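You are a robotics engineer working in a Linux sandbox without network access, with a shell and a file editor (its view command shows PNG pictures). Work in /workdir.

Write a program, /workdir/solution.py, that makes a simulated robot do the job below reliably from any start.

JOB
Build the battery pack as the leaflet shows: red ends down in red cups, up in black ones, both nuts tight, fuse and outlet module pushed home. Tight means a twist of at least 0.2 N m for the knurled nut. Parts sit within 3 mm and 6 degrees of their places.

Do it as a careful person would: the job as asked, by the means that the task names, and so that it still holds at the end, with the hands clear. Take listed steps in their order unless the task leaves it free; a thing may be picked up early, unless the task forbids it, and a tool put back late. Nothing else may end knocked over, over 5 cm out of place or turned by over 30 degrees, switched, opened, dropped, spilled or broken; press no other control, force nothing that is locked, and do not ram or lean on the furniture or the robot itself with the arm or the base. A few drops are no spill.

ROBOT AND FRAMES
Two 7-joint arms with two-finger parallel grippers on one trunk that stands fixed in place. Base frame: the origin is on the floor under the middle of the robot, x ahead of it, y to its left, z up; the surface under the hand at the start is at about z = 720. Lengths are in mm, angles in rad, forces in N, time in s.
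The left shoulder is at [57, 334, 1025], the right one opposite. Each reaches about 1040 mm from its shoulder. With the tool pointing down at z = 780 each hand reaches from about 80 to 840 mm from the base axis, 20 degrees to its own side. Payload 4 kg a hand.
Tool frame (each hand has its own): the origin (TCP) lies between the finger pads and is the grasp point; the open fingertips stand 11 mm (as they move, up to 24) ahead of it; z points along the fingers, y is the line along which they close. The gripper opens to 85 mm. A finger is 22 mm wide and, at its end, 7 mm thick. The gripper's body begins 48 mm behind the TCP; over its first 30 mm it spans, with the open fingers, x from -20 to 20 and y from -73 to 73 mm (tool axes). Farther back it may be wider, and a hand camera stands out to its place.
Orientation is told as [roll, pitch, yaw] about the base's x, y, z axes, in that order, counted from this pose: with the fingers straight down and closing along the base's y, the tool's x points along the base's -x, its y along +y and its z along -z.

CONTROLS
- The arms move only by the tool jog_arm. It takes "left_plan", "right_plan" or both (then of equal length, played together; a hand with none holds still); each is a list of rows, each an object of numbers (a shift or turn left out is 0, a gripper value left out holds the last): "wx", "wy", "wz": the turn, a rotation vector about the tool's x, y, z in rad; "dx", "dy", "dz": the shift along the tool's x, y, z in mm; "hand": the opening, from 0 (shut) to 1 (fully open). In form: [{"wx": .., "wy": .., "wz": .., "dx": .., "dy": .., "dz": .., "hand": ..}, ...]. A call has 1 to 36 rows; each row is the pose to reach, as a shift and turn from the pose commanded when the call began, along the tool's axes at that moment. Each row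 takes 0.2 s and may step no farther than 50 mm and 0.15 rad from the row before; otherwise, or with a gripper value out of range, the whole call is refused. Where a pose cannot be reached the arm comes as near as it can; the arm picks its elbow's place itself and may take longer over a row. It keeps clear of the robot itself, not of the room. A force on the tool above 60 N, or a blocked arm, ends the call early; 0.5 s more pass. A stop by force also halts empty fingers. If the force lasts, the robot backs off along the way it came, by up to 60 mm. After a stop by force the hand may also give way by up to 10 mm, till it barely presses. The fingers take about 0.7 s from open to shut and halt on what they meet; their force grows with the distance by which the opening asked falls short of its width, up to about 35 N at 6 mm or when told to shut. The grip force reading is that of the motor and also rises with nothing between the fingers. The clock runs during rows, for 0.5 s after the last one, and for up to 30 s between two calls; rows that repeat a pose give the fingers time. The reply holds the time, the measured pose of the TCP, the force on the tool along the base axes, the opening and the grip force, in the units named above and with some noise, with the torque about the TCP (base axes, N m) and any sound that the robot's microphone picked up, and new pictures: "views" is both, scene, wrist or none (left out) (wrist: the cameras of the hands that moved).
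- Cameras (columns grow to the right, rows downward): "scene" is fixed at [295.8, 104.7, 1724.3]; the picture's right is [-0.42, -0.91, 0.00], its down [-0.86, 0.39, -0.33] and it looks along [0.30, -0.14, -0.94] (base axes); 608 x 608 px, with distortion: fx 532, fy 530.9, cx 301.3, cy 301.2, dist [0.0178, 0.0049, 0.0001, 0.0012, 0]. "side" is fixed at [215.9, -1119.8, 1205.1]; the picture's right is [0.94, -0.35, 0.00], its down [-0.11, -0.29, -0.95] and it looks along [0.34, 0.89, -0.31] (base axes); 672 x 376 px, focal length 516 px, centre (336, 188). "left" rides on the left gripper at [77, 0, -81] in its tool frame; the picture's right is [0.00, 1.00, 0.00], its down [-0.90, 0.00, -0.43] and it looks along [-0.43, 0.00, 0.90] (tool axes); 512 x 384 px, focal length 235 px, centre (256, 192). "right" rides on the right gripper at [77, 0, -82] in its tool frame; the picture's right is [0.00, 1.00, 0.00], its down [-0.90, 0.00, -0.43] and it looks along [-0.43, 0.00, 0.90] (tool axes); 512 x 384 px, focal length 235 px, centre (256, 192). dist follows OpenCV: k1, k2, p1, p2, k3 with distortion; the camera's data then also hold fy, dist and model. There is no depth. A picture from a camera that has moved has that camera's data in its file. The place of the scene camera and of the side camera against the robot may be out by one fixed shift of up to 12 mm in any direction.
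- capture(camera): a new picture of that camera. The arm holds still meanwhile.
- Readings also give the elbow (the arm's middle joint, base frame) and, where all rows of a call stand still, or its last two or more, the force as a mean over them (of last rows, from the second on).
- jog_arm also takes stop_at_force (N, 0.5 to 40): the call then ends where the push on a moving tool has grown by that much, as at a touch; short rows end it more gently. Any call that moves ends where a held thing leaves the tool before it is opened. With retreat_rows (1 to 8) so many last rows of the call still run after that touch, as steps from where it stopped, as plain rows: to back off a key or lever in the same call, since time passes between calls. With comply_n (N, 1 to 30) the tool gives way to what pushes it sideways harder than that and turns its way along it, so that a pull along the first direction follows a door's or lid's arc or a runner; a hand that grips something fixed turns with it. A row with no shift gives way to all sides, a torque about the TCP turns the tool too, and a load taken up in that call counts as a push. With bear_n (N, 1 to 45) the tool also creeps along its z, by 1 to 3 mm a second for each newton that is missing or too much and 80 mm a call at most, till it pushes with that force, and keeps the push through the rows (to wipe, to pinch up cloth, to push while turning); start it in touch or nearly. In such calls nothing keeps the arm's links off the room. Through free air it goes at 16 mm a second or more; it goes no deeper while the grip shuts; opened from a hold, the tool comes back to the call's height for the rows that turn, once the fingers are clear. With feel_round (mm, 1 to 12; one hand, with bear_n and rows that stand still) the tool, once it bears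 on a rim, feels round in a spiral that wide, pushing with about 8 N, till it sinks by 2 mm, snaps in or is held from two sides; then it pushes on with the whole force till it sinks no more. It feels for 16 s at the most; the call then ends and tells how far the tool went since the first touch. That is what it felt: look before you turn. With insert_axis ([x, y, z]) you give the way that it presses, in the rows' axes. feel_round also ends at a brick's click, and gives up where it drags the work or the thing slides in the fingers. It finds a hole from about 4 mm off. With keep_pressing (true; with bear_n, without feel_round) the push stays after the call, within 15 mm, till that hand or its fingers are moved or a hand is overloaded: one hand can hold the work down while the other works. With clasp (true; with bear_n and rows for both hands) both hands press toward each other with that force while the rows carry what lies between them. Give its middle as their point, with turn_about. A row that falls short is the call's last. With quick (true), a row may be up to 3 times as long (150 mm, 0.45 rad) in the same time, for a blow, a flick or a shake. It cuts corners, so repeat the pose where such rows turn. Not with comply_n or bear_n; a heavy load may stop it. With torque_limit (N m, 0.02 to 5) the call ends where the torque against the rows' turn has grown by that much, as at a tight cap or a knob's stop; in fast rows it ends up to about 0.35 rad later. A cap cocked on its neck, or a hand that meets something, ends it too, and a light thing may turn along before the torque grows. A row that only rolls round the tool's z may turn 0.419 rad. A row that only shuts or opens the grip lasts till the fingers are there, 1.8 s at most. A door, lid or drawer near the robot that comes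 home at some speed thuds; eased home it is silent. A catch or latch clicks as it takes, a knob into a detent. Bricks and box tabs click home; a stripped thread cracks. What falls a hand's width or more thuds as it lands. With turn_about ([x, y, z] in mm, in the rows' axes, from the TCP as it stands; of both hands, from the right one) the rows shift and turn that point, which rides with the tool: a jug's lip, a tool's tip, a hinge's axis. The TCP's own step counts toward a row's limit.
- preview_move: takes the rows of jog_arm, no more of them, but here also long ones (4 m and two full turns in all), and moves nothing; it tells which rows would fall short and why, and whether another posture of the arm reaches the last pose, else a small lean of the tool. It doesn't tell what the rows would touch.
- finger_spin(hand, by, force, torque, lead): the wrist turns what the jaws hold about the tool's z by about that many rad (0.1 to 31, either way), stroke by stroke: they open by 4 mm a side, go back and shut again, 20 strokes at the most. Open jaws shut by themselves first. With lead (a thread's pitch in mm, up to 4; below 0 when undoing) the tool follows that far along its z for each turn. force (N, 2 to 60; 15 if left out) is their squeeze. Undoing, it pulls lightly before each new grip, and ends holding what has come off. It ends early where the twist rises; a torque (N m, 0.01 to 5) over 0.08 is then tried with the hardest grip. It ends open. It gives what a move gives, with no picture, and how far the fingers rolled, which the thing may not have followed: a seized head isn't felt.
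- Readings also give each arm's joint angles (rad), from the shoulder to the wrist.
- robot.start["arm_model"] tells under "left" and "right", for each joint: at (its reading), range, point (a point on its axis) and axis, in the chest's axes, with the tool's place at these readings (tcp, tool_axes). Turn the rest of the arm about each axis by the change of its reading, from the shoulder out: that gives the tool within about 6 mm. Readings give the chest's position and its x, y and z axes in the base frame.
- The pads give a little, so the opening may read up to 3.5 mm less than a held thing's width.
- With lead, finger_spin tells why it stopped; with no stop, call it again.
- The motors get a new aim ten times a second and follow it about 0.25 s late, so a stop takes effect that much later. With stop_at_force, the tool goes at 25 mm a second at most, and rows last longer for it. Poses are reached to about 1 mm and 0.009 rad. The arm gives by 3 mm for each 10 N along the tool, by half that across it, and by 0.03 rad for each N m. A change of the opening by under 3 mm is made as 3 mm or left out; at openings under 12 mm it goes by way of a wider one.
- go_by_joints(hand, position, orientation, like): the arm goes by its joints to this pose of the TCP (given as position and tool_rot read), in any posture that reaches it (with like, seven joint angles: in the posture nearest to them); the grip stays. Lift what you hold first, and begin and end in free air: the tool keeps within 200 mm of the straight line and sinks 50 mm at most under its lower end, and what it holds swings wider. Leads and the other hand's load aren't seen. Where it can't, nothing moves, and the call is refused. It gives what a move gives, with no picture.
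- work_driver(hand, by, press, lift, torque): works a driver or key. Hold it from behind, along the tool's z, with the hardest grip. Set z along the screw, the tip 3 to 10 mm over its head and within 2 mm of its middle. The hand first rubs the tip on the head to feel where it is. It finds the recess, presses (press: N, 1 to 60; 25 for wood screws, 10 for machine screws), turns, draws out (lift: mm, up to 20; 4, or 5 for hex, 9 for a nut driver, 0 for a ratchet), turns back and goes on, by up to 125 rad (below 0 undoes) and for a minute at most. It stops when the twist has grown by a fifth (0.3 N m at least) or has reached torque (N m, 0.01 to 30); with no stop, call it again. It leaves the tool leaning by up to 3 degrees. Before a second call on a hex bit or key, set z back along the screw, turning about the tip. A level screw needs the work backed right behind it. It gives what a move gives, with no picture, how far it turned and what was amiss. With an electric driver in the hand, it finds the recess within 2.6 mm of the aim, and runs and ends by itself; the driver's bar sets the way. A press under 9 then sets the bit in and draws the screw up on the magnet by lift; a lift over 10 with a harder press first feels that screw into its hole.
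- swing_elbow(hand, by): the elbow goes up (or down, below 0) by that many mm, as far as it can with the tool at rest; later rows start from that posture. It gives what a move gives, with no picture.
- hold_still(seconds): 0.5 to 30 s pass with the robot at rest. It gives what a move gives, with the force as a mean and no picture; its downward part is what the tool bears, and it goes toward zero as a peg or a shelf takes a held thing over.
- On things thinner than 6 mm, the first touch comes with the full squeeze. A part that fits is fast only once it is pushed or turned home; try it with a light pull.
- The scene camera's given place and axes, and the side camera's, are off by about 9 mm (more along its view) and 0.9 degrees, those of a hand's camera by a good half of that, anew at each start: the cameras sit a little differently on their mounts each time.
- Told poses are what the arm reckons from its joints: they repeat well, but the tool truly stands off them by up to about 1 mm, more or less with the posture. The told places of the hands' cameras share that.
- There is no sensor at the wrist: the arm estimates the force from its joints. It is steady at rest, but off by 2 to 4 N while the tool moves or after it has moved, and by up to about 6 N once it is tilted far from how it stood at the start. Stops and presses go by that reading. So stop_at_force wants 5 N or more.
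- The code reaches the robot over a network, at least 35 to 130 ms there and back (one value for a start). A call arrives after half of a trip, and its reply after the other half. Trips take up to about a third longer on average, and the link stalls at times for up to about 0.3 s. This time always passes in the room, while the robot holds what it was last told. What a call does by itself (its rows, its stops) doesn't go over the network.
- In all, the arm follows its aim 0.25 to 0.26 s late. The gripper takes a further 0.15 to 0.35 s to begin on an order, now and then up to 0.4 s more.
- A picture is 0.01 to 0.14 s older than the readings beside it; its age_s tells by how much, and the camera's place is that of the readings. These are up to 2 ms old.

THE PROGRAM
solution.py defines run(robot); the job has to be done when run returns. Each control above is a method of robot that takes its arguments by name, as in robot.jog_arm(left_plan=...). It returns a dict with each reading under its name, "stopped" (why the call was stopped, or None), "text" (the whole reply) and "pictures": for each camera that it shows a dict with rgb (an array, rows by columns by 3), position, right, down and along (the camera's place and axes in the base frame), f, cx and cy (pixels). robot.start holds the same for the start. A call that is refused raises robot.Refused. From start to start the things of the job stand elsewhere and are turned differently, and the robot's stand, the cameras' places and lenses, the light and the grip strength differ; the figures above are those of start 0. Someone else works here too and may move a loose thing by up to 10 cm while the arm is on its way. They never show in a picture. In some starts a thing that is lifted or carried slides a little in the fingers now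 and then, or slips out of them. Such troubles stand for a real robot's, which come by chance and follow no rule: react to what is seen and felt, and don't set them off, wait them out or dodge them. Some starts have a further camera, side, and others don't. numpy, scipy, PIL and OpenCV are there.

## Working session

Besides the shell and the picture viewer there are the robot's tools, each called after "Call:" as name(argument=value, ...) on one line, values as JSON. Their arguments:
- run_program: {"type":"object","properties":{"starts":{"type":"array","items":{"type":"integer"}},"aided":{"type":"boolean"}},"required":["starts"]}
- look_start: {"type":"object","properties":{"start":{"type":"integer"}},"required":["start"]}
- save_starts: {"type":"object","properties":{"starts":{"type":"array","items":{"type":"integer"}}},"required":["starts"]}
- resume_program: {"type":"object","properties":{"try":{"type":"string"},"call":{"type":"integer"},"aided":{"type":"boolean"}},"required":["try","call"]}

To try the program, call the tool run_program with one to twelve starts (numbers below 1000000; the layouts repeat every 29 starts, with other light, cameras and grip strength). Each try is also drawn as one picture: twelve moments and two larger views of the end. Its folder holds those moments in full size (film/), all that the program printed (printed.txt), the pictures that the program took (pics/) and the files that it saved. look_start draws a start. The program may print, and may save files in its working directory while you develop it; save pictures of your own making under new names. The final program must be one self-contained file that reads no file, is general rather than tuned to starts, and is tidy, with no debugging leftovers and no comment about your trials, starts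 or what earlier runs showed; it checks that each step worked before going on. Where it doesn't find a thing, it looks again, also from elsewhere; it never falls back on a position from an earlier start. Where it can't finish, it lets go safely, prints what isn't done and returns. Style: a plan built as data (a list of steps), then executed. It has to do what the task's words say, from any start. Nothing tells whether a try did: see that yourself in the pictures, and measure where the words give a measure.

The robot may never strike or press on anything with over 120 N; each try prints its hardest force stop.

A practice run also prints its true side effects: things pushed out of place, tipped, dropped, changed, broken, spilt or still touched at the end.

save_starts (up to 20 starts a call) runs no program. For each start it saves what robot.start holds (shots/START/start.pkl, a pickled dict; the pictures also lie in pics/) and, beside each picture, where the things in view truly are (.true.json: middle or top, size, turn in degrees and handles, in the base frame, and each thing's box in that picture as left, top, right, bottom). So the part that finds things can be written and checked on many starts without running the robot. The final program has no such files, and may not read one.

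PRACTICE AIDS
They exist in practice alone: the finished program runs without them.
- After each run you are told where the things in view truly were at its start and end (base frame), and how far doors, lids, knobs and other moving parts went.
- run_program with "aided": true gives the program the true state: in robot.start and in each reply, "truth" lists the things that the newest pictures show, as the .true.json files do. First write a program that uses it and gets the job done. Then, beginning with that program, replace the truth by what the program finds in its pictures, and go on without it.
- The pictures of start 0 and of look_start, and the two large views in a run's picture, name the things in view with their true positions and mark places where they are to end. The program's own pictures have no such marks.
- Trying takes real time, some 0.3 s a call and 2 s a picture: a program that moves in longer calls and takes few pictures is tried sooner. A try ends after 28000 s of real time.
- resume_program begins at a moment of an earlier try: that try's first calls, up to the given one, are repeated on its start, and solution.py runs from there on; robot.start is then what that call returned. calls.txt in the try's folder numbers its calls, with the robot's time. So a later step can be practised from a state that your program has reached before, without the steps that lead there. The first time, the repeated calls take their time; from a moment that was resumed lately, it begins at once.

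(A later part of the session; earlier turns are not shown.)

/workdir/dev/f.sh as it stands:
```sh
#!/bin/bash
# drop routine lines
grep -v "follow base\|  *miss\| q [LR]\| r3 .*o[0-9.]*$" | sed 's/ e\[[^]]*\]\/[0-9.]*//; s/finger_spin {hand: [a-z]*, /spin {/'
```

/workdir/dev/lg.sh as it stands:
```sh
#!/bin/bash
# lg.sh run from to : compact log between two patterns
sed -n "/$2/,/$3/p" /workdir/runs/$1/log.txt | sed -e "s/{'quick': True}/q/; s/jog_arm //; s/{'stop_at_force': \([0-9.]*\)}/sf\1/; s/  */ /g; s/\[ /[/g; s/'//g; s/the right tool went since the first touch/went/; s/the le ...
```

Call:
run_program(starts=[1,2,4,5,6,7,10,11,12,13,17,21])

```text
start 1: the simulator could not run this start; take another

start 2: the simulator could not run this start; take another

start 4: the simulator could not run this start; take another

start 5: the simulator could not run this start; take another

start 6: the simulator could not run this start; take another

start 7: the simulator could not run this start; take another

start 10: the program ran to its end; ended at 1953 s after 739 calls; force stops 0; side effects: none; picture: runs/013_start10/film.png
truly, at the start (base frame, mm): lithium cell middle [645.0, 351.0, 764.0], turned -141.0 degrees; lithium cell middle [871.0, 251.0, 729.0], turned -90.0 degrees; lithium cell middle [654.0, 158.0, 764.0], turned -119.0 degrees; lithium cell middle [802.0, -72.0, 764.0], turned -19.0 degrees; lithium cell middle [515.0, 392.0, 729.0], turned 179.0 degrees; lithium cell middle [518.0, 208.0, 764.0], turned -8.0 degrees; lithium cell middle [740.0, 339.0, 764.0], turned 72.0 degrees; lithium cell middle [636.0, 108.0, 764.0], turned -23.0 degrees; spacer sleeve middle [531.0, 307.0, 760.0], turned -95.0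 degrees; spacer sleeve middle [754.0, 299.0, 760.0], turned 1.0 degrees; cell holder middle [550.0, 90.0, 750.0], turned -90.0 degrees; red link middle [578.0, -265.0, 737.0], turned 111.0 degrees; blue link middle [770.0, -270.0, 737.0], turned -90.0 degrees; black link middle [770.0, -340.0, 737.0], turned -90.0 degrees; protection board middle [670.0, -300.0, 752.0], turned -90.0 degrees; knurled nut middle [607.0, -119.0, 739.0], turned 1.0 degrees
truly, at the end (base frame, mm): lithium cell middle [702.0, -25.0, 773.0], turned -130.0 degrees; lithium cell middle [700.0, -79.0, 773.0], turned 129.0 degrees; lithium cell middle [701.0, -53.0, 773.0], turned -138.0 degrees; lithium cell middle [738.0, 0.0, 773.0], turned 39.0 degrees; lithium cell middle [736.0, -81.0, 773.0], turned -50.0 degrees; lithium cell middle [737.0, -54.0, 773.0], turned -39.0 degrees; lithium cell middle [703.0, 1.0, 773.0], turned 95.0 degrees; lithium cell middle [738.0, -26.0, 773.0], turned 101.0 degrees; spacer sleeve middle [717.0, -118.0, 769.0], turned -132.0 degrees; spacer sleeve middle [721.0, 39.0, 769.0], turned -58.0 degrees; cell holder middle [719.0, -40.0, 806.0], turned -92.0 degrees; red link middle [720.0, 1.0, 811.0], turned 89.0 degrees; blue link middle [720.0, -39.0, 811.0], turned -92.0 degrees; black link middle [718.0, -80.0, 811.0], turned 89.0 degrees; protection board middle [719.0, -40.0, 828.0], turned -92.0 degrees; knurled nut middle [721.0, 38.0, 829.0], turned -8.0 degrees
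nut 2: the nut is not tight
nut 2: the nut is not tight
fuse: no fuse was found
fuse: no fuse was found
fuse: no fuse was found
fuse: no fuse was found
END t1953 calls 739

start 11: the simulator could not run this start; take another

start 12: the program ran to its end; ended at 1665 s after 677 calls; force stops 0; side effects: none; picture: runs/013_start12/film.png
truly, at the start (base frame, mm): lithium cell middle [677.0, 148.0, 764.0], turned 20.0 degrees; lithium cell middle [821.0, 169.0, 764.0], turned 51.0 degrees; lithium cell middle [679.0, 216.0, 764.0], turned 139.0 degrees; lithium cell middle [804.0, -155.0, 764.0], turned 154.0 degrees; lithium cell middle [791.0, 298.0, 764.0], turned 76.0 degrees; lithium cell middle [828.0, 267.0, 764.0], turned -12.0 degrees; lithium cell middle [509.0, 194.0, 764.0], turned -92.0 degrees; lithium cell middle [860.0, -5.0, 752.0], turned -95.0 degrees; spacer sleeve middle [718.0, 229.0, 760.0], turned -48.0 degrees; spacer sleeve middle [732.0, 126.0, 760.0], turned 67.0 degrees; cell holder middle [550.0, 40.0, 750.0], turned -90.0 degrees; red link middle [598.0, -330.0, 737.0], turned -133.0 degrees; blue link middle [775.0, -256.0, 737.0], turned -49.0 degrees; black link middle [770.0, -390.0, 737.0], turned -90.0 degrees; protection board middle [670.0, -350.0, 752.0], turned -90.0 degrees; knurled nut middle [550.0, -120.0, 739.0], turned -90.0 degrees
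truly, at the end (base frame, mm): lithium cell middle [700.0, -49.0, 773.0], turned -28.0 degrees; lithium cell middle [737.0, -130.0, 773.0], turned 24.0 degrees; lithium cell middle [736.0, -76.0, 773.0], turned -67.0 degrees; lithium cell middle [736.0, -49.0, 773.0], turned -145.0 degrees; lithium cell middle [701.0, -104.0, 773.0], turned 48.0 degrees; lithium cell middle [700.0, -76.0, 773.0], turned 72.0 degrees; lithium cell middle [736.0, -103.0, 773.0], turned -135.0 degrees; lithium cell middle [700.0, -130.0, 773.0], turned -9.0 degrees; spacer sleeve middle [719.0, -167.0, 769.0], turned -69.0 degrees; spacer sleeve middle [717.0, -11.0, 769.0], turned 19.0 degrees; cell holder middle [718.0, -90.0, 806.0], turned -90.0 degrees; red link middle [718.0, -49.0, 811.0], turned -89.0 degrees; blue link middle [719.0, -90.0, 811.0], turned 90.0 degrees; black link middle [719.0, -130.0, 811.0], turned 90.0 degrees; protection board middle [718.0, -90.0, 828.0], turned -90.0 degrees; knurled nut middle [719.0, -168.0, 829.0], turned -138.0 degrees
cell 2, red end up: the cell may have slid in the fingers
sleeve 1: jog_arm was refused: row 1 steps farther than a row can; nothing moved
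sleeve 2: the sleeve may have slid in the fingers
board: the board does not go down
fuse: no fuse was found
fuse: no fuse was found
fuse: no fuse was found
fuse: no fuse was found
fuse: no fuse was found
Not done: fuse; outlet module
END t1665 calls 677

start 13: the program ran to its end; ended at 1485 s after 541 calls; force stops 0; side effects: none; picture: runs/013_start13/film.png
truly, at the start (base frame, mm): lithium cell middle [741.0, 205.0, 764.0], turned -135.0 degrees; lithium cell middle [640.0, 385.0, 764.0], turned 58.0 degrees; lithium cell middle [806.0, 359.0, 764.0], turned -36.0 degrees; lithium cell middle [638.0, 147.0, 764.0], turned 141.0 degrees; lithium cell middle [577.0, 256.0, 764.0], turned -91.0 degrees; lithium cell middle [866.0, 311.0, 729.0], turned 88.0 degrees; lithium cell middle [729.0, 397.0, 764.0], turned 144.0 degrees; lithium cell middle [871.0, -25.0, 752.0], turned 23.0 degrees; spacer sleeve middle [532.0, 263.0, 760.0], turned 90.0 degrees; spacer sleeve middle [651.0, 282.0, 760.0], turned 113.0 degrees; cell holder middle [550.0, 140.0, 750.0], turned -90.0 degrees; red link middle [770.0, -150.0, 737.0], turned -90.0 degrees; blue link middle [770.0, -220.0, 737.0], turned -90.0 degrees; black link middle [770.0, -290.0, 737.0], turned -90.0 degrees; protection board middle [670.0, -250.0, 752.0], turned -90.0 degrees; knurled nut middle [550.0, -20.0, 739.0], turned -90.0 degrees
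truly, at the end (base frame, mm): lithium cell middle [700.0, -3.0, 773.0], turned -153.0 degrees; lithium cell middle [701.0, 24.0, 773.0], turned -5.0 degrees; lithium cell middle [735.0, -5.0, 773.0], turned -67.0 degrees; lithium cell middle [738.0, 50.0, 773.0], turned 95.0 degrees; lithium cell middle [736.0, 22.0, 773.0], turned 162.0 degrees; lithium cell middle [697.0, -30.0, 773.0], turned 17.0 degrees; lithium cell middle [702.0, 51.0, 773.0], turned 8.0 degrees; lithium cell middle [734.0, -31.0, 773.0], turned -103.0 degrees; spacer sleeve middle [714.0, -68.0, 769.0], turned -127.0 degrees; spacer sleeve middle [721.0, 88.0, 769.0], turned 46.0 degrees; cell holder middle [718.0, 10.0, 806.0], turned 87.0 degrees; red link middle [720.0, 50.0, 811.0], turned -92.0 degrees; blue link middle [718.0, 10.0, 811.0], turned -93.0 degrees; black link middle [717.0, -31.0, 811.0], turned -93.0 degrees; protection board middle [718.0, 9.0, 828.0], turned -93.0 degrees; knurled nut middle [721.0, 87.0, 829.0], turned -107.0 degrees
cell 4, red end down: the cell may have slid in the fingers
sleeve 2: the sleeve may have slid in the fingers
red link: the red link may have slid in the fingers
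blue link: the blue link may have slid in the fingers
nut 2: the nut is not tight
fuse: the fuse may have slid in the fingers
fuse: the fuse may have slid in the fingers
outlet module: the outlet may have slid in the fingers
END t1485 calls 541

start 17: the program ran to its end; ended at 1272 s after 490 calls; force stops 0; side effects: none; picture: runs/013_start17/film.png
truly, at the start (base frame, mm): lithium cell middle [737.0, 342.0, 735.0], turned -169.0 degrees; lithium cell middle [516.0, 189.0, 764.0], turned -119.0 degrees; lithium cell middle [734.0, 181.0, 764.0], turned 89.0 degrees; lithium cell middle [812.0, -92.0, 764.0], turned 170.0 degrees; lithium cell middle [605.0, 139.0, 764.0], turned 16.0 degrees; lithium cell middle [671.0, 200.0, 764.0], turned 114.0 degrees; lithium cell middle [821.0, 174.0, 764.0], turned 26.0 degrees; lithium cell middle [652.0, 2.0, 764.0], turned 155.0 degrees; spacer sleeve middle [590.0, 354.0, 727.0], turned -153.0 degrees; spacer sleeve middle [720.0, 236.0, 760.0], turned -165.0 degrees; cell holder middle [550.0, 40.0, 750.0], turned -90.0 degrees; red link middle [770.0, -250.0, 737.0], turned -90.0 degrees; blue link middle [755.0, -327.0, 737.0], turned -30.0 degrees; black link middle [770.0, -390.0, 737.0], turned -90.0 degrees; protection board middle [670.0, -350.0, 752.0], turned -90.0 degrees; knurled nut middle [514.0, -282.0, 739.0], turned -177.0 degrees
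truly, at the end (base frame, mm): lithium cell middle [690.0, -132.0, 773.0], turned -113.0 degrees; lithium cell middle [689.0, -105.0, 773.0], turned -130.0 degrees; lithium cell middle [687.0, -78.0, 773.0], turned 4.0 degrees; lithium cell middle [685.0, -51.0, 773.0], turned -170.0 degrees; lithium cell middle [724.0, -103.0, 773.0], turned -24.0 degrees; lithium cell middle [722.0, -76.0, 773.0], turned -29.0 degrees; lithium cell middle [727.0, -130.0, 773.0], turned 54.0 degrees; lithium cell middle [721.0, -49.0, 773.0], turned -155.0 degrees; spacer sleeve middle [710.0, -169.0, 769.0], turned -96.0 degrees; spacer sleeve middle [701.0, -13.0, 769.0], turned 153.0 degrees; cell holder middle [705.0, -90.0, 806.0], turned -86.0 degrees; red link middle [703.0, -50.0, 811.0], turned -86.0 degrees; blue link middle [705.0, -90.0, 811.0], turned 94.0 degrees; black link middle [708.0, -131.0, 811.0], turned 94.0 degrees; protection board middle [705.0, -90.0, 828.0], turned -86.0 degrees; knurled nut middle [700.0, -13.0, 829.0], turned 161.0 degrees
cell 3, red end down: the cell may have slid in the fingers
nut 1: the base is not where it was
fuse: the fuse is not where it was
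fuse: the fingers did not shut on the fuse
fuse: the left hand did not get there
fuse: the fingers did not shut on the fuse
fuse: the left hand did not get there
Not done: fuse; outlet module
END t1272 calls 490

start 21: the simulator could not run this start; take another
```

```bash
cd /workdir; ls runs | grep 013; for r in runs/013*; do echo $r; ls $r | grep -v "^g[0-9]" | tr '\n' ' '; du -sh $r; done; df -h /workdir | tail -1
```

```text
013_start1
013_start10
013_start11
013_start12
013_start13
013_start17
013_start2
013_start21
013_start4
013_start5
013_start6
013_start7
runs/013_start1
log.txt pics printed.txt solution.py start.pkl states.pkl views.pkl 7.8M	runs/013_start1
runs/013_start10
calls.txt film film.png log.txt pics printed.txt solution.py start.pkl states.pkl views.pkl 164M	runs/013_start10
runs/013_start11
log.txt pics printed.txt solution.py start.pkl states.pkl views.pkl 9.2M	runs/013_start11
runs/013_start12
calls.txt film film.png log.txt pics printed.txt solution.py start.pkl states.pkl views.pkl 178M	runs/013_start12
runs/013_start13
calls.txt film film.png log.txt pics printed.txt solution.py start.pkl states.pkl views.pkl 115M	runs/013_start13
runs/013_start17
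calls.txt film film.png log.txt pics printed.txt solution.py start.pkl states.pkl views.pkl 114M	runs/013_start17
runs/013_start2
log.txt pics printed.txt solution.py start.pkl states.pkl views.pkl 8.2M	runs/013_start2
runs/013_start21
log.txt pics printed.txt solution.py start.pkl states.pkl views.pkl 8.7M	runs/013_start21
runs/013_start4
log.txt pics printed.txt solution.py start.pkl states.pkl views.pkl 8.5M	runs/013_start4
runs/013_start5
log.txt pics printed.txt solution.py start.pkl states.pkl views.pkl 8.9M	runs/013_start5
runs/013_start6
log.txt pics printed.txt solution.py start.pkl states.pkl views.pkl 8.4M	runs/013_start6
runs/013_start7
log.txt pics printed.txt solution.py start.pkl states.pkl views.pkl 8.1M	runs/013_start7
/dev/vda        252G  3.6G   78G   5% /
```

```bash
cd /workdir; for s in 1 2 4 5 6 7 11 21; do echo "== $s"; ls -l --time-style=full-iso runs/013_start$s | awk '{print $5,$7,$9}' | tr '\n' ';'; echo; tail -3 runs/013_start$s/log.txt | cut -c1-200; cat runs/013_start$s/printed.txt; done; for s in 10 12 13 17; do ls -l --time-style=full-iso runs/013_start$s/{start.pkl,log.txt} | awk '{print $7,$9}'; done; free -m
```

```text
== 1
  ;1423 10:27:44.206986079 log.txt;4096 10:27:46.618833931 pics;0 10:27:01.470984276 printed.txt;118928 10:27:00.764370773 solution.py;4851 10:27:04.954503611 start.pkl;4 10:27:04.954681641 states.pkl;3160963 10:27:47.030986198 views.pkl;
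   #15 t17.1 jog_arm {'quick': True} L [727.5 288.7 956.2] r4 e[-0.4 -0.2  0.2]/0.19 F[ 0.8 -1.7 -2.3] o85.2 q7 0.5 R [ 711.1 -172.6  955.9] r4 e[0.  0.  0.5]/0.51 F[ 0.1  0.4 -1.1] o85.2 q7 0.3
   #19 t19.5 jog_arm {'quick': True} L [557.5 199.3 958.1] r6 e[-0.   0.4  0.1]/0.20 F[ 0.8 -1.8 -0.3] o85.2 q7 0.3 R [ 688.5 -173.1  947.4] r6 e[-0.7  1.1 -0.4]/0.23 F[0.7 2.  0.6] o85.2 q7 1.2
   #23 t22.5 jog_arm {'quick': True} L [689.1  74.3 948.6] r8 e[ 0.2 -0.1 -0. ]/0.30 F[ 2. -3.  0.] o85.2 q7 1.3 R [ 557.4 -298.9  957.8] r8 e[-0.6  0.3  0.5]/0.32 F[ 1.7 -0.1 -1.9] o85.2 q7 -0.1
== 2
  ;1808 10:37:47.711011534 log.txt;4096 10:27:11.999041299 pics;0 10:26:26.157774591 printed.txt;118928 10:26:25.555252900 solution.py;4856 10:26:29.115853647 start.pkl;4 10:26:29.116008187 states.pkl;3364060 10:27:12.402984737 views.pkl;
   #19 t18.2 jog_arm {'quick': True} L [557.6 199.9 958.4] r6 e[-0.4  0.1 -0.2]/0.18 F[-0.5  0.8 -0.7] o85.2 q7 -0.1 R [ 688.6 -175.9  947.6] r6 e[-0.2 -0.3 -0.1]/0.28 F[-2.1  0.3  0.3] o85.2 q7 1.2
   #23 t22.1 jog_arm {'quick': True} L [690.1  74.1 948.5] r8 e[ 0.3  0.3 -0.5]/0.29 F[-1.5  1.8  0.4] o85.2 q7 1.2 R [ 557.  -297.5  956.3] r8 e[ 0.3  1.3 -0.4]/0.18 F[-2.1 -0.6  0.2] o85.2 q7 -0.1
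STOCK missing [] boar[ 670 -300  752] hold[550  90 752] blue[ 769 -270  737] red [ 721 -172  737] blac[ 770 -340  737] cell[632 201 765] cell[662 120 765] fuse[ 548 -236  740]/90 cell[637 287 765] cel
== 4
  ;1428 10:27:08.606984577 log.txt;4096 10:27:11.190984686 pics;0 10:26:25.035473958 printed.txt;118928 10:26:24.365881949 solution.py;4861 10:26:28.667835586 start.pkl;4 10:26:28.668015766 states.pkl;3511591 10:27:11.526984700 views.pkl;
   #15 t16.6 jog_arm {'quick': True} L [725.4 291.8 955. ] r4 e[-1.1  0.9 -0.8]/0.29 F[-1.4  0.5  0.5] o85.2 q7 0.5 R [ 710.3 -176.1  954.6] r4 e[-0.5 -1.9 -0.2]/0.24 F[-1.2  0.4 -2.3] o85.2 q7 -0.1
   #19 t19.6 jog_arm {'quick': True} L [556.1 201.2 958.6] r6 e[0.  0.3 0.7]/0.17 F[-1.3  0.3 -0.2] o85.2 q7 0.3 R [ 691.3 -174.6  947.9] r6 e[0.8 0.6 0.3]/0.12 F[-2.1 -0.5 -1. ] o85.2 q7 1.1
   #23 t22.4 jog_arm {'quick': True} L [691.3  76.3 949. ] r8 e[ 0.4  0.5 -0. ]/0.15 F[-1.5  0.4  0.7] o85.2 q7 1.3 R [ 557.1 -301.   956.7] r8 e[ 0.  -0.5 -0.1]/0.11 F[-0.1  2.5 -1.1] o85.2 q7 -0.2
== 5
  ;1420 10:27:10.126984641 log.txt;4096 10:27:12.452951104 pics;0 10:26:24.758982728 printed.txt;118928 10:26:24.133238153 solution.py;4845 10:26:28.604963151 start.pkl;4 10:26:28.605128861 states.pkl;3594698 10:27:12.798984754 views.pkl;
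   #15 t15.9 jog_arm {'quick': True} L [727.6 289.2 955.5] r4 e[ 0.2 -2.1 -0.5]/0.09 F[-0.9 -1.  -0.7] o85.1 q7 0.1 R [ 710.5 -175.6  955.3] r4 e[ 0.6 -1.6  0.5]/0.21 F[-0.6  0.5 -0.1] o85.1 q7 0.3
   #19 t19.3 jog_arm {'quick': True} L [556.8 202.2 957.9] r6 e[-0.2  0.9 -0.1]/0.25 F[-1.3  0.3  1.5] o85.1 q7 -0.2 R [ 690.4 -175.   948. ] r6 e[0.4 0.9 0. ]/0.28 F[-0.7 -0.2 -1.2] o85.1 q7 1.2
   #23 t22.7 jog_arm {'quick': True} L [691.6  75.6 948.8] r8 e[0.3 0.7 0. ]/0.25 F[-0.5  0.7 -2.1] o85.1 q7 1.2 R [ 556.6 -299.   957.1] r8 e[0.2 1.  0.2]/0.14 F[1.3 0.6 1.1] o85.1 q7 -0.1
== 6
  ;2016 10:37:52.211011723 log.txt;4096 10:27:11.677975060 pics;0 10:26:25.622982764 printed.txt;118928 10:26:24.924275449 solution.py;4857 10:26:28.928821863 start.pkl;4 10:26:28.928984693 states.pkl;3449716 10:27:12.314984734 views.pkl;
   #20 t21.1 jog_arm {'quick': True} L [556.4 201.4 958.3] r6 e[0.2 0.5 0.5]/0.34 F[ 1.1 -3.3 -0.8] o85.1 q7 0.3 R [ 690.6 -175.3  948.7] r6 e[-0.5  0.5  0.8]/0.13 F[1. 1. 1.] o85.1 q7 1.2
   #24 t23.9 jog_arm {'quick': True} L [691.6  75.6 947.8] r8 e[ 0.7 -0.1 -1.1]/0.12 F[-1.9 -0.8 -0.1] o85.1 q7 1.3 R [ 556.1 -301.3  956.9] r8 e[-0.3 -0.2  0.1]/0.31 F[ 0.  -0.1 -0.6] o85.1 q7 -0.1
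STOCK missing [] boar[ 670 -451  752] hold[550 -61 752] red [ 630 -271  737] blac[ 590 -387  737] blue[ 769 -421  737] fuse[ 542 -263  740]/90 cell[ 825 -169  765] cell[655  98 765] cell[585 178 765] 
== 7
  ;1427 10:27:47.422986214 log.txt;4096 10:27:49.794644703 pics;0 10:27:09.698984623 printed.txt;118928 10:27:09.148578580 solution.py;4867 10:27:12.564150003 start.pkl;4 10:27:12.564304653 states.pkl;3304945 10:27:50.234986333 views.pkl;
   #15 t14.0 jog_arm {'quick': True} L [726.4 292.8 955.6] r4 e[-0.4  2.1 -0.2]/0.29 F[ 1.   0.6 -1.8] o85.2 q7 -0.0 R [ 709.9 -173.5  955.3] r4 e[-0.5  0.8  0.3]/0.15 F[ 0.1  2.2 -0.4] o85.2 q7 0.2
   #19 t16.2 jog_arm {'quick': True} L [557.  199.9 957.4] r6 e[ 0.5 -0.8 -0.5]/0.11 F[-0.3  0.3 -0.9] o85.2 q7 -0.3 R [ 690.2 -175.3  948.2] r6 e[-0.3  0.2  0.2]/0.13 F[-0.8 -0.9 -1. ] o85.2 q7 1.2
   #23 t18.9 jog_arm {'quick': True} L [690.8  75.2 948.7] r8 e[ 0.1 -0.3 -0.2]/0.30 F[ 0.1 -0.3 -0.4] o85.2 q7 1.1 R [ 557.  -300.5  957. ] r8 e[ 0.3 -0.   0. ]/0.09 F[ 0.3  2.  -0.8] o85.2 q7 -0.1
== 11
  ;1427 10:27:53.858986486 log.txt;4096 10:27:56.254539813 pics;0 10:27:11.462984698 printed.txt;118928 10:27:10.823097918 solution.py;4858 10:27:16.312890125 start.pkl;4 10:27:16.313045045 states.pkl;3722584 10:27:56.702986606 views.pkl;
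   #15 t17.0 jog_arm {'quick': True} L [726.4 291.7 954.9] r4 e[-0.1 -0.1 -0.8]/0.30 F[ 1.6 -0.4 -1.7] o85.2 q7 0.5 R [ 710.7 -173.7  957.1] r4 e[0.3 0.9 0.1]/0.31 F[-1.1  0.2  0.4] o85.2 q7 0.2
   #19 t19.4 jog_arm {'quick': True} L [556.  201.6 957.3] r6 e[-0.1 -0.2 -0.5]/0.09 F[ 0.3  0.6 -2. ] o85.2 q7 0.3 R [ 690.8 -174.8  950.2] r6 e[0.1 0.1 0.4]/0.23 F[-0.6  0.1  0.7] o85.2 q7 1.2
   #23 t22.8 jog_arm {'quick': True} L [691.3  76.5 949.5] r8 e[-0.5  0.7  0.6]/0.16 F[ 0.7 -0.1 -0.6] o85.2 q7 1.3 R [ 557.2 -300.5  958.9] r8 e[ 0.5  0.2 -0.1]/0.31 F[-1.1  0.8 -0.1] o85.2 q7 -0.1
== 21
  ;1426 10:27:51.738986396 log.txt;4096 10:27:56.154501242 pics;0 10:27:12.303974517 printed.txt;118928 10:27:11.643036165 solution.py;4858 10:27:16.624573928 start.pkl;4 10:27:16.624713318 states.pkl;3568938 10:27:56.654986604 views.pkl;
   #15 t14.1 jog_arm {'quick': True} L [726.4 290.3 955.9] r4 e[0.3 0.9 0.2]/0.44 F[-0.3  0.2 -1.3] o85.0 q7 0.4 R [ 711.3 -173.8  954.8] r4 e[-0.   0.4 -0.1]/0.23 F[-1.1 -1.5 -0.8] o85.0 q7 0.2
   #19 t16.2 jog_arm {'quick': True} L [555.8 198.7 957.3] r6 e[ 0.1 -0.7 -0.6]/0.29 F[-1.   0.7  0.2] o85.0 q7 0.1 R [ 690.7 -174.9  948.6] r6 e[-0.1 -0.1  1. ]/0.30 F[ 0.  -2.5  0.3] o85.0 q7 1.2
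   #23 t19.3 jog_arm {'quick': True} L [689.8  75.9 949.2] r8 e[ 0.4 -0.3  0.1]/0.27 F[-1.2  0.4 -0.8] o85.0 q7 1.3 R [ 557.5 -301.   956.6] r8 e[-0.  -0.2 -0.3]/0.16 F[-0.5 -0.5  0.2] o85.0 q7 -0.1
11:47:56.095189036 runs/013_start10/log.txt
10:25:48.544088738 runs/013_start10/start.pkl
11:35:01.163156351 runs/013_start12/log.txt
10:25:48.636014103 runs/013_start12/start.pkl
11:32:22.595149663 runs/013_start13/log.txt
10:25:48.465970922 runs/013_start13/start.pkl
11:25:07.315131303 runs/013_start17/log.txt
10:25:48.554472445 runs/013_start17/start.pkl
               total        used        free      shared  buff/cache   available
Mem:            3984         328        3528          13         353        3656
Swap:              0           0           0
```

```bash
cd /workdir; for s in 10 12 13 17; do echo "=== $s"; grep "^STEP" runs/013_start$s/log.txt | sed 's/STEP //; s/, red end//; s/ call.*//' | tr '\n' ';'; echo; grep "^STOCK" runs/013_start$s/log.txt | cut -c1-330 | head -4; done; dev/lg.sh 013_start10 "STEP nut 1" "STEP fuse" 230 | dev/f.sh
```

```text
=== 10
cell 1 up t0;cell 2 up t127;cell 5 up t158;cell 6 up t188;cell 3 down t215;cell 4 down t260;cell 7 down t305;cell 8 down t352;sleeve 1 t400;sleeve 2 t434;holder t464;red link t501;black link t533;blue link t560;board t591;nut 1 t624;nut 2 t981;fuse t1528;outlet module t1903;
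STOCK missing ['fuse'] hold[550  89 752] boar[ 670 -300  752] blue[ 769 -271  737] red [ 578 -265  737] blac[ 769 -340  737] cell[636 107 765] cell[646 351 765] cell[741 338 765] cell[802 -73 765] cell[872 250 729]/90 cell[515 393 729]/90 cell[519 208 765] cell[654 157 765] slee[531 307 760] nut[ 607 -120  740] slee[755 298 760]
STOCK missing [] outl[ 512 -282  747] fuse[ 729 -383  740]/90
STOCK missing ['fuse'] outl[ 512 -282  747]
STOCK missing ['fuse'] outl[ 512 -282  747]
=== 12
cell 1 up t0;cell 2 up t126;cell 5 up t164;cell 6 up t194;cell 3 down t220;cell 4 down t262;cell 7 down t303;cell 8 down t341;sleeve 1 t382;sleeve 2 t506;holder t555;red link t591;black link t616;blue link t645;board t674;nut 1 t728;nut 2 t1089;fuse t1330;
STOCK missing ['fuse'] boar[ 670 -351  752] hold[550  39 752] red [ 597 -331  737] blue[ 775 -257  737] blac[ 770 -391  737] cell[ 804 -156  765] cell[822 168 765] cell[792 297 765] cell[509 193 765] cell[860  -7 753] cell[679 215 765] cell[677 148 765] cell[829 266 765] outl[ 588 -422  747] slee[733 125 760] nut[ 550 -121  740]
STOCK missing ['fuse'] boar[ 670 -350  752] hold[550  39 752] red [ 598 -331  737] blue[ 775 -257  737] blac[ 769 -391  737] outl[ 588 -421  747] slee[732 125 760] nut[ 550 -121  740] slee[718 228 760] nut[ 531 -184  740]
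STOCK missing ['fuse'] outl[ 588 -421  747]
STOCK missing ['fuse'] outl[ 588 -422  747]
=== 13
cell 1 up t0;cell 2 up t79;cell 5 up t107;cell 6 up t137;cell 3 down t164;cell 4 down t212;cell 7 down t270;cell 8 down t311;sleeve 1 t358;sleeve 2 t394;holder t453;red link t487;black link t532;blue link t564;board t605;nut 1 t641;nut 2 t887;fuse t1342;outlet module t1424;
STOCK missing [] boar[ 670 -251  752] hold[550 139 752] blac[ 770 -291  737] red [ 770 -151  737] blue[ 770 -221  737] cell[577 255 765] cell[741 204 765] cell[729 397 765] cell[640 385 765] cell[638 146 765] fuse[ 735 -332  740]/90 cell[871 -26 753] cell[866 310 729]/90 cell[806 359 765] slee[651 281 760] outl[ 532 -323  747] n
STOCK missing [] fuse[ 735 -333  740]/90 outl[ 532 -323  747]
=== 17
cell 1 up t0;cell 2 up t76;cell 5 up t109;cell 6 up t139;cell 3 down t166;cell 4 down t226;cell 7 down t270;cell 8 down t314;sleeve 1 t359;sleeve 2 t390;holder t438;red link t468;black link t499;blue link t534;board t560;nut 1 t588;nut 2 t916;fuse t1150;
STOCK missing [] hold[550  39 752] boar[ 670 -350  752] blue[ 755 -328  737] red [ 770 -251  737] blac[ 770 -391  737] fuse[ 850 -423  728]/90 cell[821 174 765] cell[734 180 765] cell[812 -93 765] cell[605 138 765] cell[652   1 765] cell[671 200 765] cell[737 342 735]/100 cell[516 189 765] outl[ 527 -423  747] slee[720 236 760] 
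STOCK missing [] fuse[ 851 -423  728]/90 outl[ 528 -424  747] nut[ 631 -164  740]
STOCK missing [] outl[ 528 -424  747] fuse[ 861 -501  728]/90
STEP nut 1 t624 call 344
 MOVE fetch left cost 2.9 [606.2 -118.3 759.9] z [0.03 -0.06 -1. ] y [-0.88 -0.48 0. ] 26.0 0.5s
 v115 follow nut merit 0.56 moved [0.63 -0.13 0. ] 1.21 err [0.01 0.01 -0.11]
 #348 t632.7 sf10 L [606. -118.9 760. ] r4 F[0.6 -1.1 -0.2] o46.1
 #349 t634.9 L [606. -118.9 760.3] r1 F[0.8 -0.7 -0.2] o26.0
 MOVE seat left cost 1.2 [719.3 37.8 855.9] z [0.06 -0.03 -1. ] y [-0.5 -0.86 -0. ] None 0.0s
 v116 load nut merit 0.53 off [0.03 -0.01 0.05 0.15] 
 v117 load nut merit 0.51 off [0.09 0.03 0.06 0.1 ] 
 #355 t646.3 sf7.0 L [719.5 38. 855.7] r10 F[1.2 -1.1 1.3] o26.0
 > touch
 sink h 1.4 drift [0.2 0.1]
 #356 t648.3 L [719.6 38. 855.7] r1 F[1.4 -1.2 0.9] o40.0
 v118 bears nut True share 1.00 [0.72 0.69] [721. 37. 835.]
 GAUGE 7.00 base [720.91 -40.92 732. -0. -0. 0.25]
 #364 t659.1 sf10 L [720.2 36.7 852.2] r4 F[0.1 -1.4 -0.3] o36.7
 #365 t721.6 spin {by: 31, force: 15, torque: 0.4, lead: 1.0} L [720.7 37.6 850.3] F[1.2 -0.8 -0.5] o39.6
 > {fingers rolled: 14.661, strokes: 6} 
 #366 t782.0 spin {by: 31, force: 15, torque: 0.4, lead: 1.0} L [721. 37.8 850.6] F[1.7 -1.1 -0.4] o38.4
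 > {fingers rolled: 12.566, strokes: 5} 
 #367 t844.2 spin {by: 31, force: 15, torque: 0.4, lead: 1.0} L [721.9 38.8 850. ] F[1. -2.6 0. ] o38.1
 > {fingers rolled: 12.566, strokes: 5} 
 #368 t912.0 spin {by: 31, force: 15, torque: 0.4, lead: 1.0} L [720.2 38.3 849. ] F[1. -0.5 -0.2] o38.8
 > {fingers rolled: 12.566, strokes: 5} 
 #369 t977.3 spin {by: 31, force: 15, torque: 0.4, lead: 1.0} L [721. 38.7 848.2] F[0.1 -0.9 -1.2] o39.6
 > the twist at the wrist rose to the torque asked for {fingers rolled: 6.213, strokes: 6} 
 #370 t979.1 L [720.4 38.9 861.3] r2 F[1.6 -1.3 -0.6] o39.6
 GAUGE -0.25 base [721.13 -39.82 732. -0. -0. -0.5 ]
 #372 t981.1 L [720.9 38.4 890.2] r1 F[0.2 -0.4 -0.1] o39.6
 v122 bears nut True share 1.00 [0.79 0.95] [722. 38. 829.]
STEP nut 2 t981 call 373
 MOVE fetch right cost 0.2 [561.7 -166.2 756.9] z [0. 0. -1.] y [0.25 -0.97 0. ] 26.0 0.2s
 v123 follow nut merit 0.76 moved [0.74 -0.11 0. ] 0.61 err [-0.02 -0. 0.14]
 #377 t989.5 sf10 R [562.1 -166.5 757. ] r5 F[-2.8 1.5 0.8] o46.4
 #378 t991.5 R [562. -166.4 757.1] r1 F[-2.8 1.3 1. ] o26.0
 MOVE seat right cost 0.1 [720.1 -117.9 852.5] z [0. 0. -1.] y [0.25 -0.97 -0. ] None 0.0s
 v124 load nut merit 0.85 off [-0.04 -0. -0.04 -0.22] 
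 v125 load nut merit 0.81 off [-0.04 -0.03 -0.03 -0.14] 
 #384 t1002.1 sf7.0 R [719.7 -117.4 852.1] r10 F[1. -0.2 0.6] o26.0
 > touch
 sink h 1.4 drift [-0. -0.1]
 #385 t1003.7 R [719.7 -117.4 852.1] r1 F[0.4 -0.2 0.1] o40.0
 v126 bears nut True share 1.00 [0.71 0.91] [719. -118. 835.]
 GAUGE 5.50 base [720.43 -39.56 732. -0. -0. -0.72]
 #393 t1013.8 sf10 R [719.5 -117.5 853. ] r4 F[-0.5 0.3 1.2] o40.0
 #394 t1079.1 spin {by: 31, force: 15, torque: 0.4, lead: 1.0} R [720. -117.8 850.6] F[-0.1 0. 0.2] o38.4
 > {fingers rolled: 15.708, strokes: 6} 
 #395 t1152.8 spin {by: 31, force: 15, torque: 0.4, lead: 1.0} R [718.6 -117.8 848.1] F[-2.7 2.1 0.5] o38.4
 > {fingers rolled: 15.708, strokes: 6} 
 #396 t1206.8 spin {by: 31, force: 15, torque: 0.4, lead: 1.0} R [718.7 -118. 846.8] F[-1.1 1.8 0. ] o38.8
 > it turns too hard, or the strokes slip, at about 0.36 N m {fingers rolled: 6.842, strokes: 5} 
 #397 t1208.1 R [718.9 -117.9 860.7] r2 F[-2. 0.4 0.9] o38.8
 GAUGE 0.00 base [719.79 -39.49 732. -0. -0. -0.78]
 #399 t1209.9 R [718.5 -118.1 887.8] r1 F[-0.2 0.1 -0.5] o38.8
 v130 bears nut True share 1.00 [0.64 0.81] [719. -118. 829.]
!! nut 2: the nut is not tight
 GAUGE 0.50 base [719.98 -39.47 732. -0. -0. -0.85]
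 #432 t1258.7 sf10 R [719.2 -117.6 847.1] r4 F[-0.2 1.2 2.2] o38.1
 #433 t1312.7 spin {by: 31, force: 15, torque: 0.4, lead: 1.0} R [719.2 -117.7 846.5] F[-2.5 1.7 -0.4] o38.8
 > it turns too hard, or the strokes slip, at about 0.37 N m {fingers rolled: 6.423, strokes: 6} 
 #434 t1314.6 R [719. -117.8 861. ] r2 F[-3.2 1.7 0.4] o38.8
 GAUGE 1.25 base [719.63 -39.56 732. -0. -0. -0.78]
 #436 t1316.5 R [718.9 -118. 888.5] r1 F[-2.1 0.6 0.9] o38.8
 v146 bears nut True share 1.00 [0.67 0.92] [719. -118. 831.]
!! nut 2: the nut is not tight
 GAUGE 1.25 base [719.45 -39.43 732. -0. -0. -0.7 ]
 #493 t1415.3 sf10 R [719.8 -117.6 847.3] r4 F[-3.1 1.5 0.6] o38.1
 #494 t1492.9 spin {by: 31, force: 15, torque: 0.4, lead: 1.0} R [717.2 -117.8 845.7] F[-3. 0.7 0.3] o39.3
 > {fingers rolled: 11.205, strokes: 8} 
 #495 t1524.3 spin {by: 31, force: 15, torque: 0.4, lead: 1.0} R [716.7 -117.2 844.5] F[-0.2 0.8 1.3] o38.1
 > the twist at the wrist rose to the torque asked for {fingers rolled: 2.95, strokes: 4} 
 #496 t1525.7 R [717.1 -117.4 858.9] r2 F[-1.7 1.4 0.4] o38.1
 GAUGE 1.00 base [718.6 -39.47 732. -0. -0. -1.71]
 #498 t1528.2 R [717.1 -117.2 885.6] r1 F[-0.9 0.6 0.5] o38.1
 v174 bears nut True share 1.00 [0.68 0.93] [717. -117. 830.]
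STEP fuse t1528 call 499
```

View /workdir/runs/013_start13/film.png

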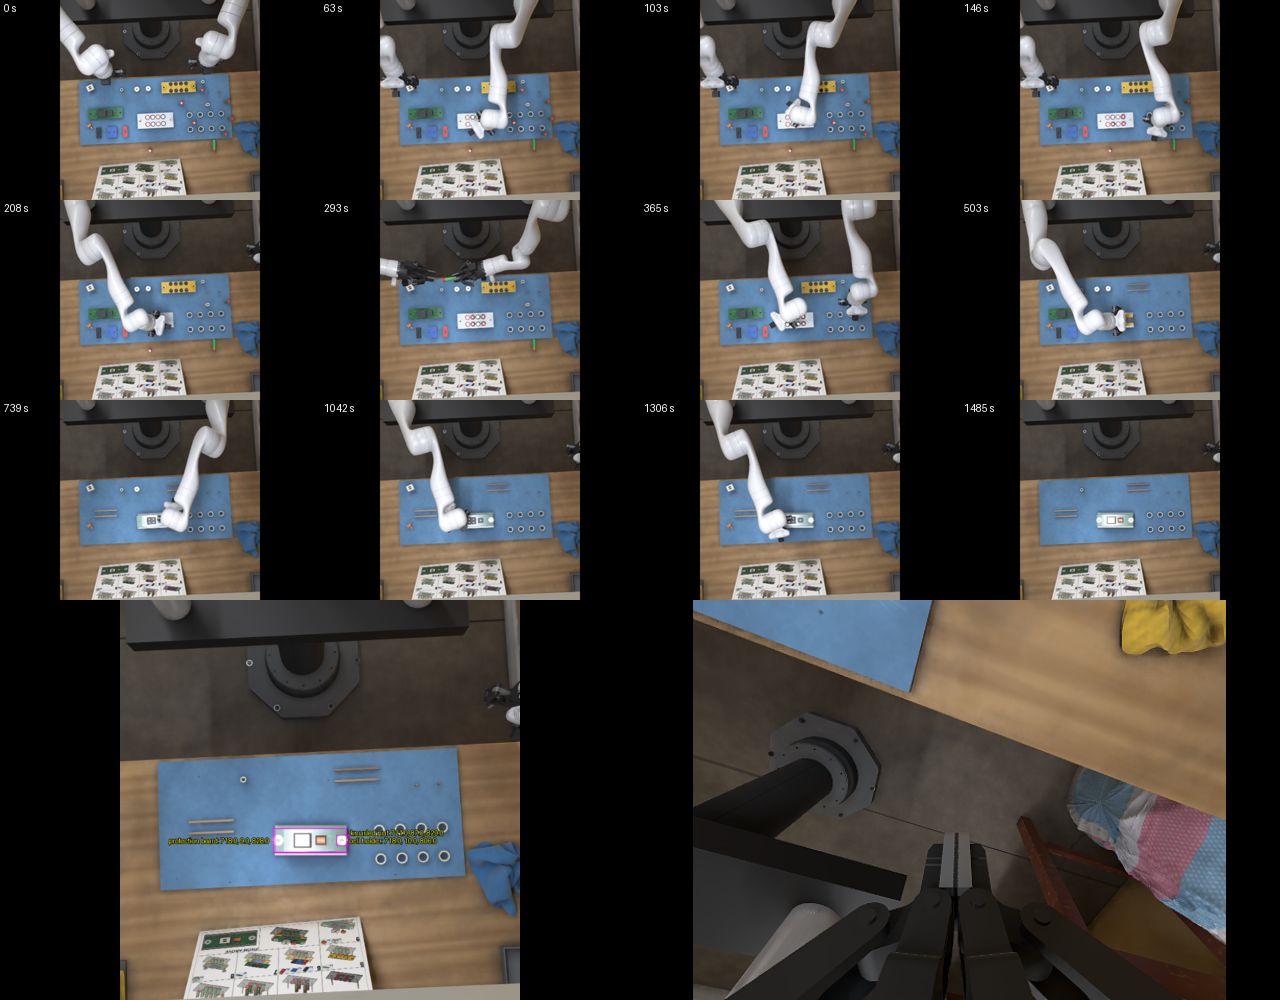

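```bash
cd /workdir; for s in 12 13 17; do echo "=== $s"; dev/lg.sh 013_start$s "STEP nut 1" "STEP fuse" 200 | dev/f.sh | grep "spin\|rolled\|GAUGE\|!!\|STEP\|MOVE seat\|sink" | sed 's/{by: 31, force: 15, torque: 0.4, lead: 1.0}//'; done
```

```text
=== 12
STEP nut 1 t728 call 419
 MOVE seat right cost 2.5 [718.7 -14.1 855. ] z [0.09 0.05 -0.99] y [0.5 -0.87 -0. ] None 0.0s
 sink h 1.0 drift [0.6 0.6]
 GAUGE 5.50 base [720.33 -90.91 732. 0. 0. 0.12]
 #441 t822.0 spin  R [718.5 -12.6 851.3] F[-1.5 0.6 -1.4] o38.4
 > {fingers rolled: 15.882, strokes: 6} 
 #442 t882.1 spin  R [717.9 -11.9 850. ] F[-1.7 -0.7 1.5] o38.4
 > {fingers rolled: 12.566, strokes: 5} 
 #443 t951.7 spin  R [716.2 -11.6 849.1] F[-0.6 -0.3 2. ] o38.4
 > {fingers rolled: 10.821, strokes: 6} 
 #444 t1026.6 spin  R [715.3 -13.7 850.9] F[-0.2 1.5 0.1] o38.4
 > {fingers rolled: 14.312, strokes: 6} 
 #445 t1084.7 spin  R [716.9 -11.6 851.8] F[-1.4 1.5 2.4] o38.7
 > the twist at the wrist rose to the torque asked for {fingers rolled: 6.702, strokes: 5} 
 GAUGE 0.25 base [718.88 -89.57 732. 0. 0. 0.56]
STEP nut 2 t1089 call 449
 MOVE seat right cost 0.0 [718.5 -168.5 853.1] z [-0. -0. -1.] y [0.27 -0.96 -0. ] None 0.0s
 sink h 0.9 drift [0.1 -0.1]
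 GAUGE 5.75 base [718.23 -89.21 732. 0. 0. 0.39]
 #472 t1182.9 spin  R [719.1 -167.8 851.1] F[-2.3 0.4 0.8] o38.4
 > {fingers rolled: 15.184, strokes: 6} 
 #473 t1256.6 spin  R [719.1 -167.4 848.7] F[-1.6 1.3 -0.2] o38.4
 > {fingers rolled: 15.708, strokes: 6} 
 #474 t1325.9 spin  R [718.5 -167.6 848.2] F[-1. 1.1 0. ] o38.7
 > the twist at the wrist rose to the torque asked for {fingers rolled: 9.844, strokes: 6} 
 GAUGE 0.00 base [718.22 -89.42 732. 0. 0. 0.43]
STEP fuse t1330 call 478
=== 13
STEP nut 1 t641 call 365
 MOVE seat left cost 0.3 [720. 87.4 853. ] z [-0. 0. -1.] y [-0.26 -0.97 -0. ] None 0.0s
 sink h 0.3 drift [-0.8 -0.1]
 GAUGE 6.50 base [719.72 8.72 732. -0. 0. 0.41]
 #388 t738.9 spin  L [719.2 87.4 851.2] F[0.1 -0.4 0.9] o38.4
 > {fingers rolled: 14.835, strokes: 6} 
 #389 t811.6 spin  L [720. 87.1 849.6] F[-1. 1.3 0.1] o38.4
 > {fingers rolled: 15.533, strokes: 6} 
 #390 t882.2 spin  L [720.4 87.2 847.8] F[-0.1 1.3 2.5] o38.1
 > the twist at the wrist rose to the torque asked for {fingers rolled: 10.734, strokes: 6} 
 GAUGE 1.00 base [720.7 9.09 732. -0. 0. -0.25]
STEP nut 2 t887 call 394
 MOVE seat right cost 0.5 [719.6 -69.4 854.9] z [0.04 0.01 -1. ] y [0.25 -0.97 0. ] None 0.0s
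 sink h 0.4 drift [-0.2 0.4]
 GAUGE 6.00 base [720.37 10.57 732. -0. 0. -0.41]
 #415 t982.0 spin  R [719.4 -67.8 850.9] F[-1.1 1. -0.5] o38.4
 > {fingers rolled: 15.359, strokes: 6} 
 #416 t1042.2 spin  R [719. -67.9 849.4] F[-1. 0.1 -0.9] o38.4
 > {fingers rolled: 12.741, strokes: 5} 
 #417 t1112.0 spin  R [719.2 -68. 847.7] F[-1.4 0.5 -1. ] o38.1
 > it turns too hard, or the strokes slip, at about 0.38 N m {fingers rolled: 10.28, strokes: 6} 
 GAUGE 0.00 base [720.07 10.51 732. -0. 0. -0.55]
!! nut 2: the nut is not tight
 GAUGE 0.25 base [720.23 10.32 732. -0. 0. -0.73]
 #454 t1240.6 spin  R [716.8 -67.4 847.3] F[-1.2 0.5 -0.4] o38.4
 > {fingers rolled: 13.369, strokes: 7} 
 #455 t1306.0 spin  R [715.4 -68. 847.1] F[-1.2 -0.1 -0.1] o38.4
 > {fingers rolled: 8.5, strokes: 6} 
 #456 t1339.0 spin  R [714.5 -68.5 846.5] F[-0.7 -0.1 -0.3] o38.8
 > the twist at the wrist rose to the torque asked for {fingers rolled: 3.63, strokes: 4} 
 GAUGE 0.00 base [717.76 10.07 732. -0. 0. -2.57]
STEP fuse t1342 call 460
=== 17
STEP nut 1 t588 call 327
 MOVE seat right cost 2.4 [719.7 -14.1 854.7] z [0.09 0.05 -0.99] y [0.5 -0.86 -0. ] None 0.0s
 sink h 0.4 drift [-0.5 0.4]
 GAUGE 5.75 base [720.54 -91.74 732. 0. -0. 0.31]
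 #351 t688.5 spin  R [716.5 -12.7 849.6] F[-2.2 1.3 -0.7] o39.2
 > {fingers rolled: 15.882, strokes: 6} 
 #352 t750.0 spin  R [714.6 -10.5 847.8] F[-0.8 0.3 -0.2] o38.0
 > {fingers rolled: 12.566, strokes: 5} 
 #353 t815.6 spin  R [711.5 -12.9 846.9] F[-2.8 -2. -0.8] o37.5
 > {fingers rolled: 8.133, strokes: 7} 
 #354 t833.8 spin  R [706.2 -11.7 846.2] F[-2.9 0.6 -0.7] o39.2
 > the twist at the wrist rose to the torque asked for {fingers rolled: 1.134, strokes: 2} 
!! nut 1: the base is not where it was
 GAUGE 0.00 base [709.8 -88.76 732. 0. -0. 6.83]
 #389 t911.6 spin  R [700.6 -11.1 846.4] F[-0.5 1.9 0. ] o38.5
 > the twist at the wrist rose to the torque asked for {fingers rolled: 3.543, strokes: 4} 
 GAUGE 0.50 base [709.56 -88.82 732. 0. -0. 6.82]
STEP nut 2 t916 call 393
 MOVE seat right cost 0.0 [718.5 -166.5 856.2] z [0. 0. -1.] y [0.12 -0.99 0. ] None 0.0s
 sink h 0.8 drift [0.1 -0.5]
 GAUGE 6.25 base [709.39 -88.24 732. 0. -0. 6.77]
 #414 t1010.4 spin  R [718.7 -166. 850.4] F[-2.4 0. 0.8] o39.2
 > {fingers rolled: 15.184, strokes: 6} 
 #415 t1071.1 spin  R [718.8 -165.9 847.2] F[-2.8 -1.6 0.3] o38.0
 > {fingers rolled: 12.566, strokes: 5} 
 #416 t1146.7 spin  R [714. -168.9 846. ] F[-2.2 2.2 -0.9] o38.0
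 > the twist at the wrist rose to the torque asked for {fingers rolled: 9.652, strokes: 8} 
 GAUGE 0.50 base [705.06 -90.72 732. 0. -0. 3.83]
STEP fuse t1150 call 420
```

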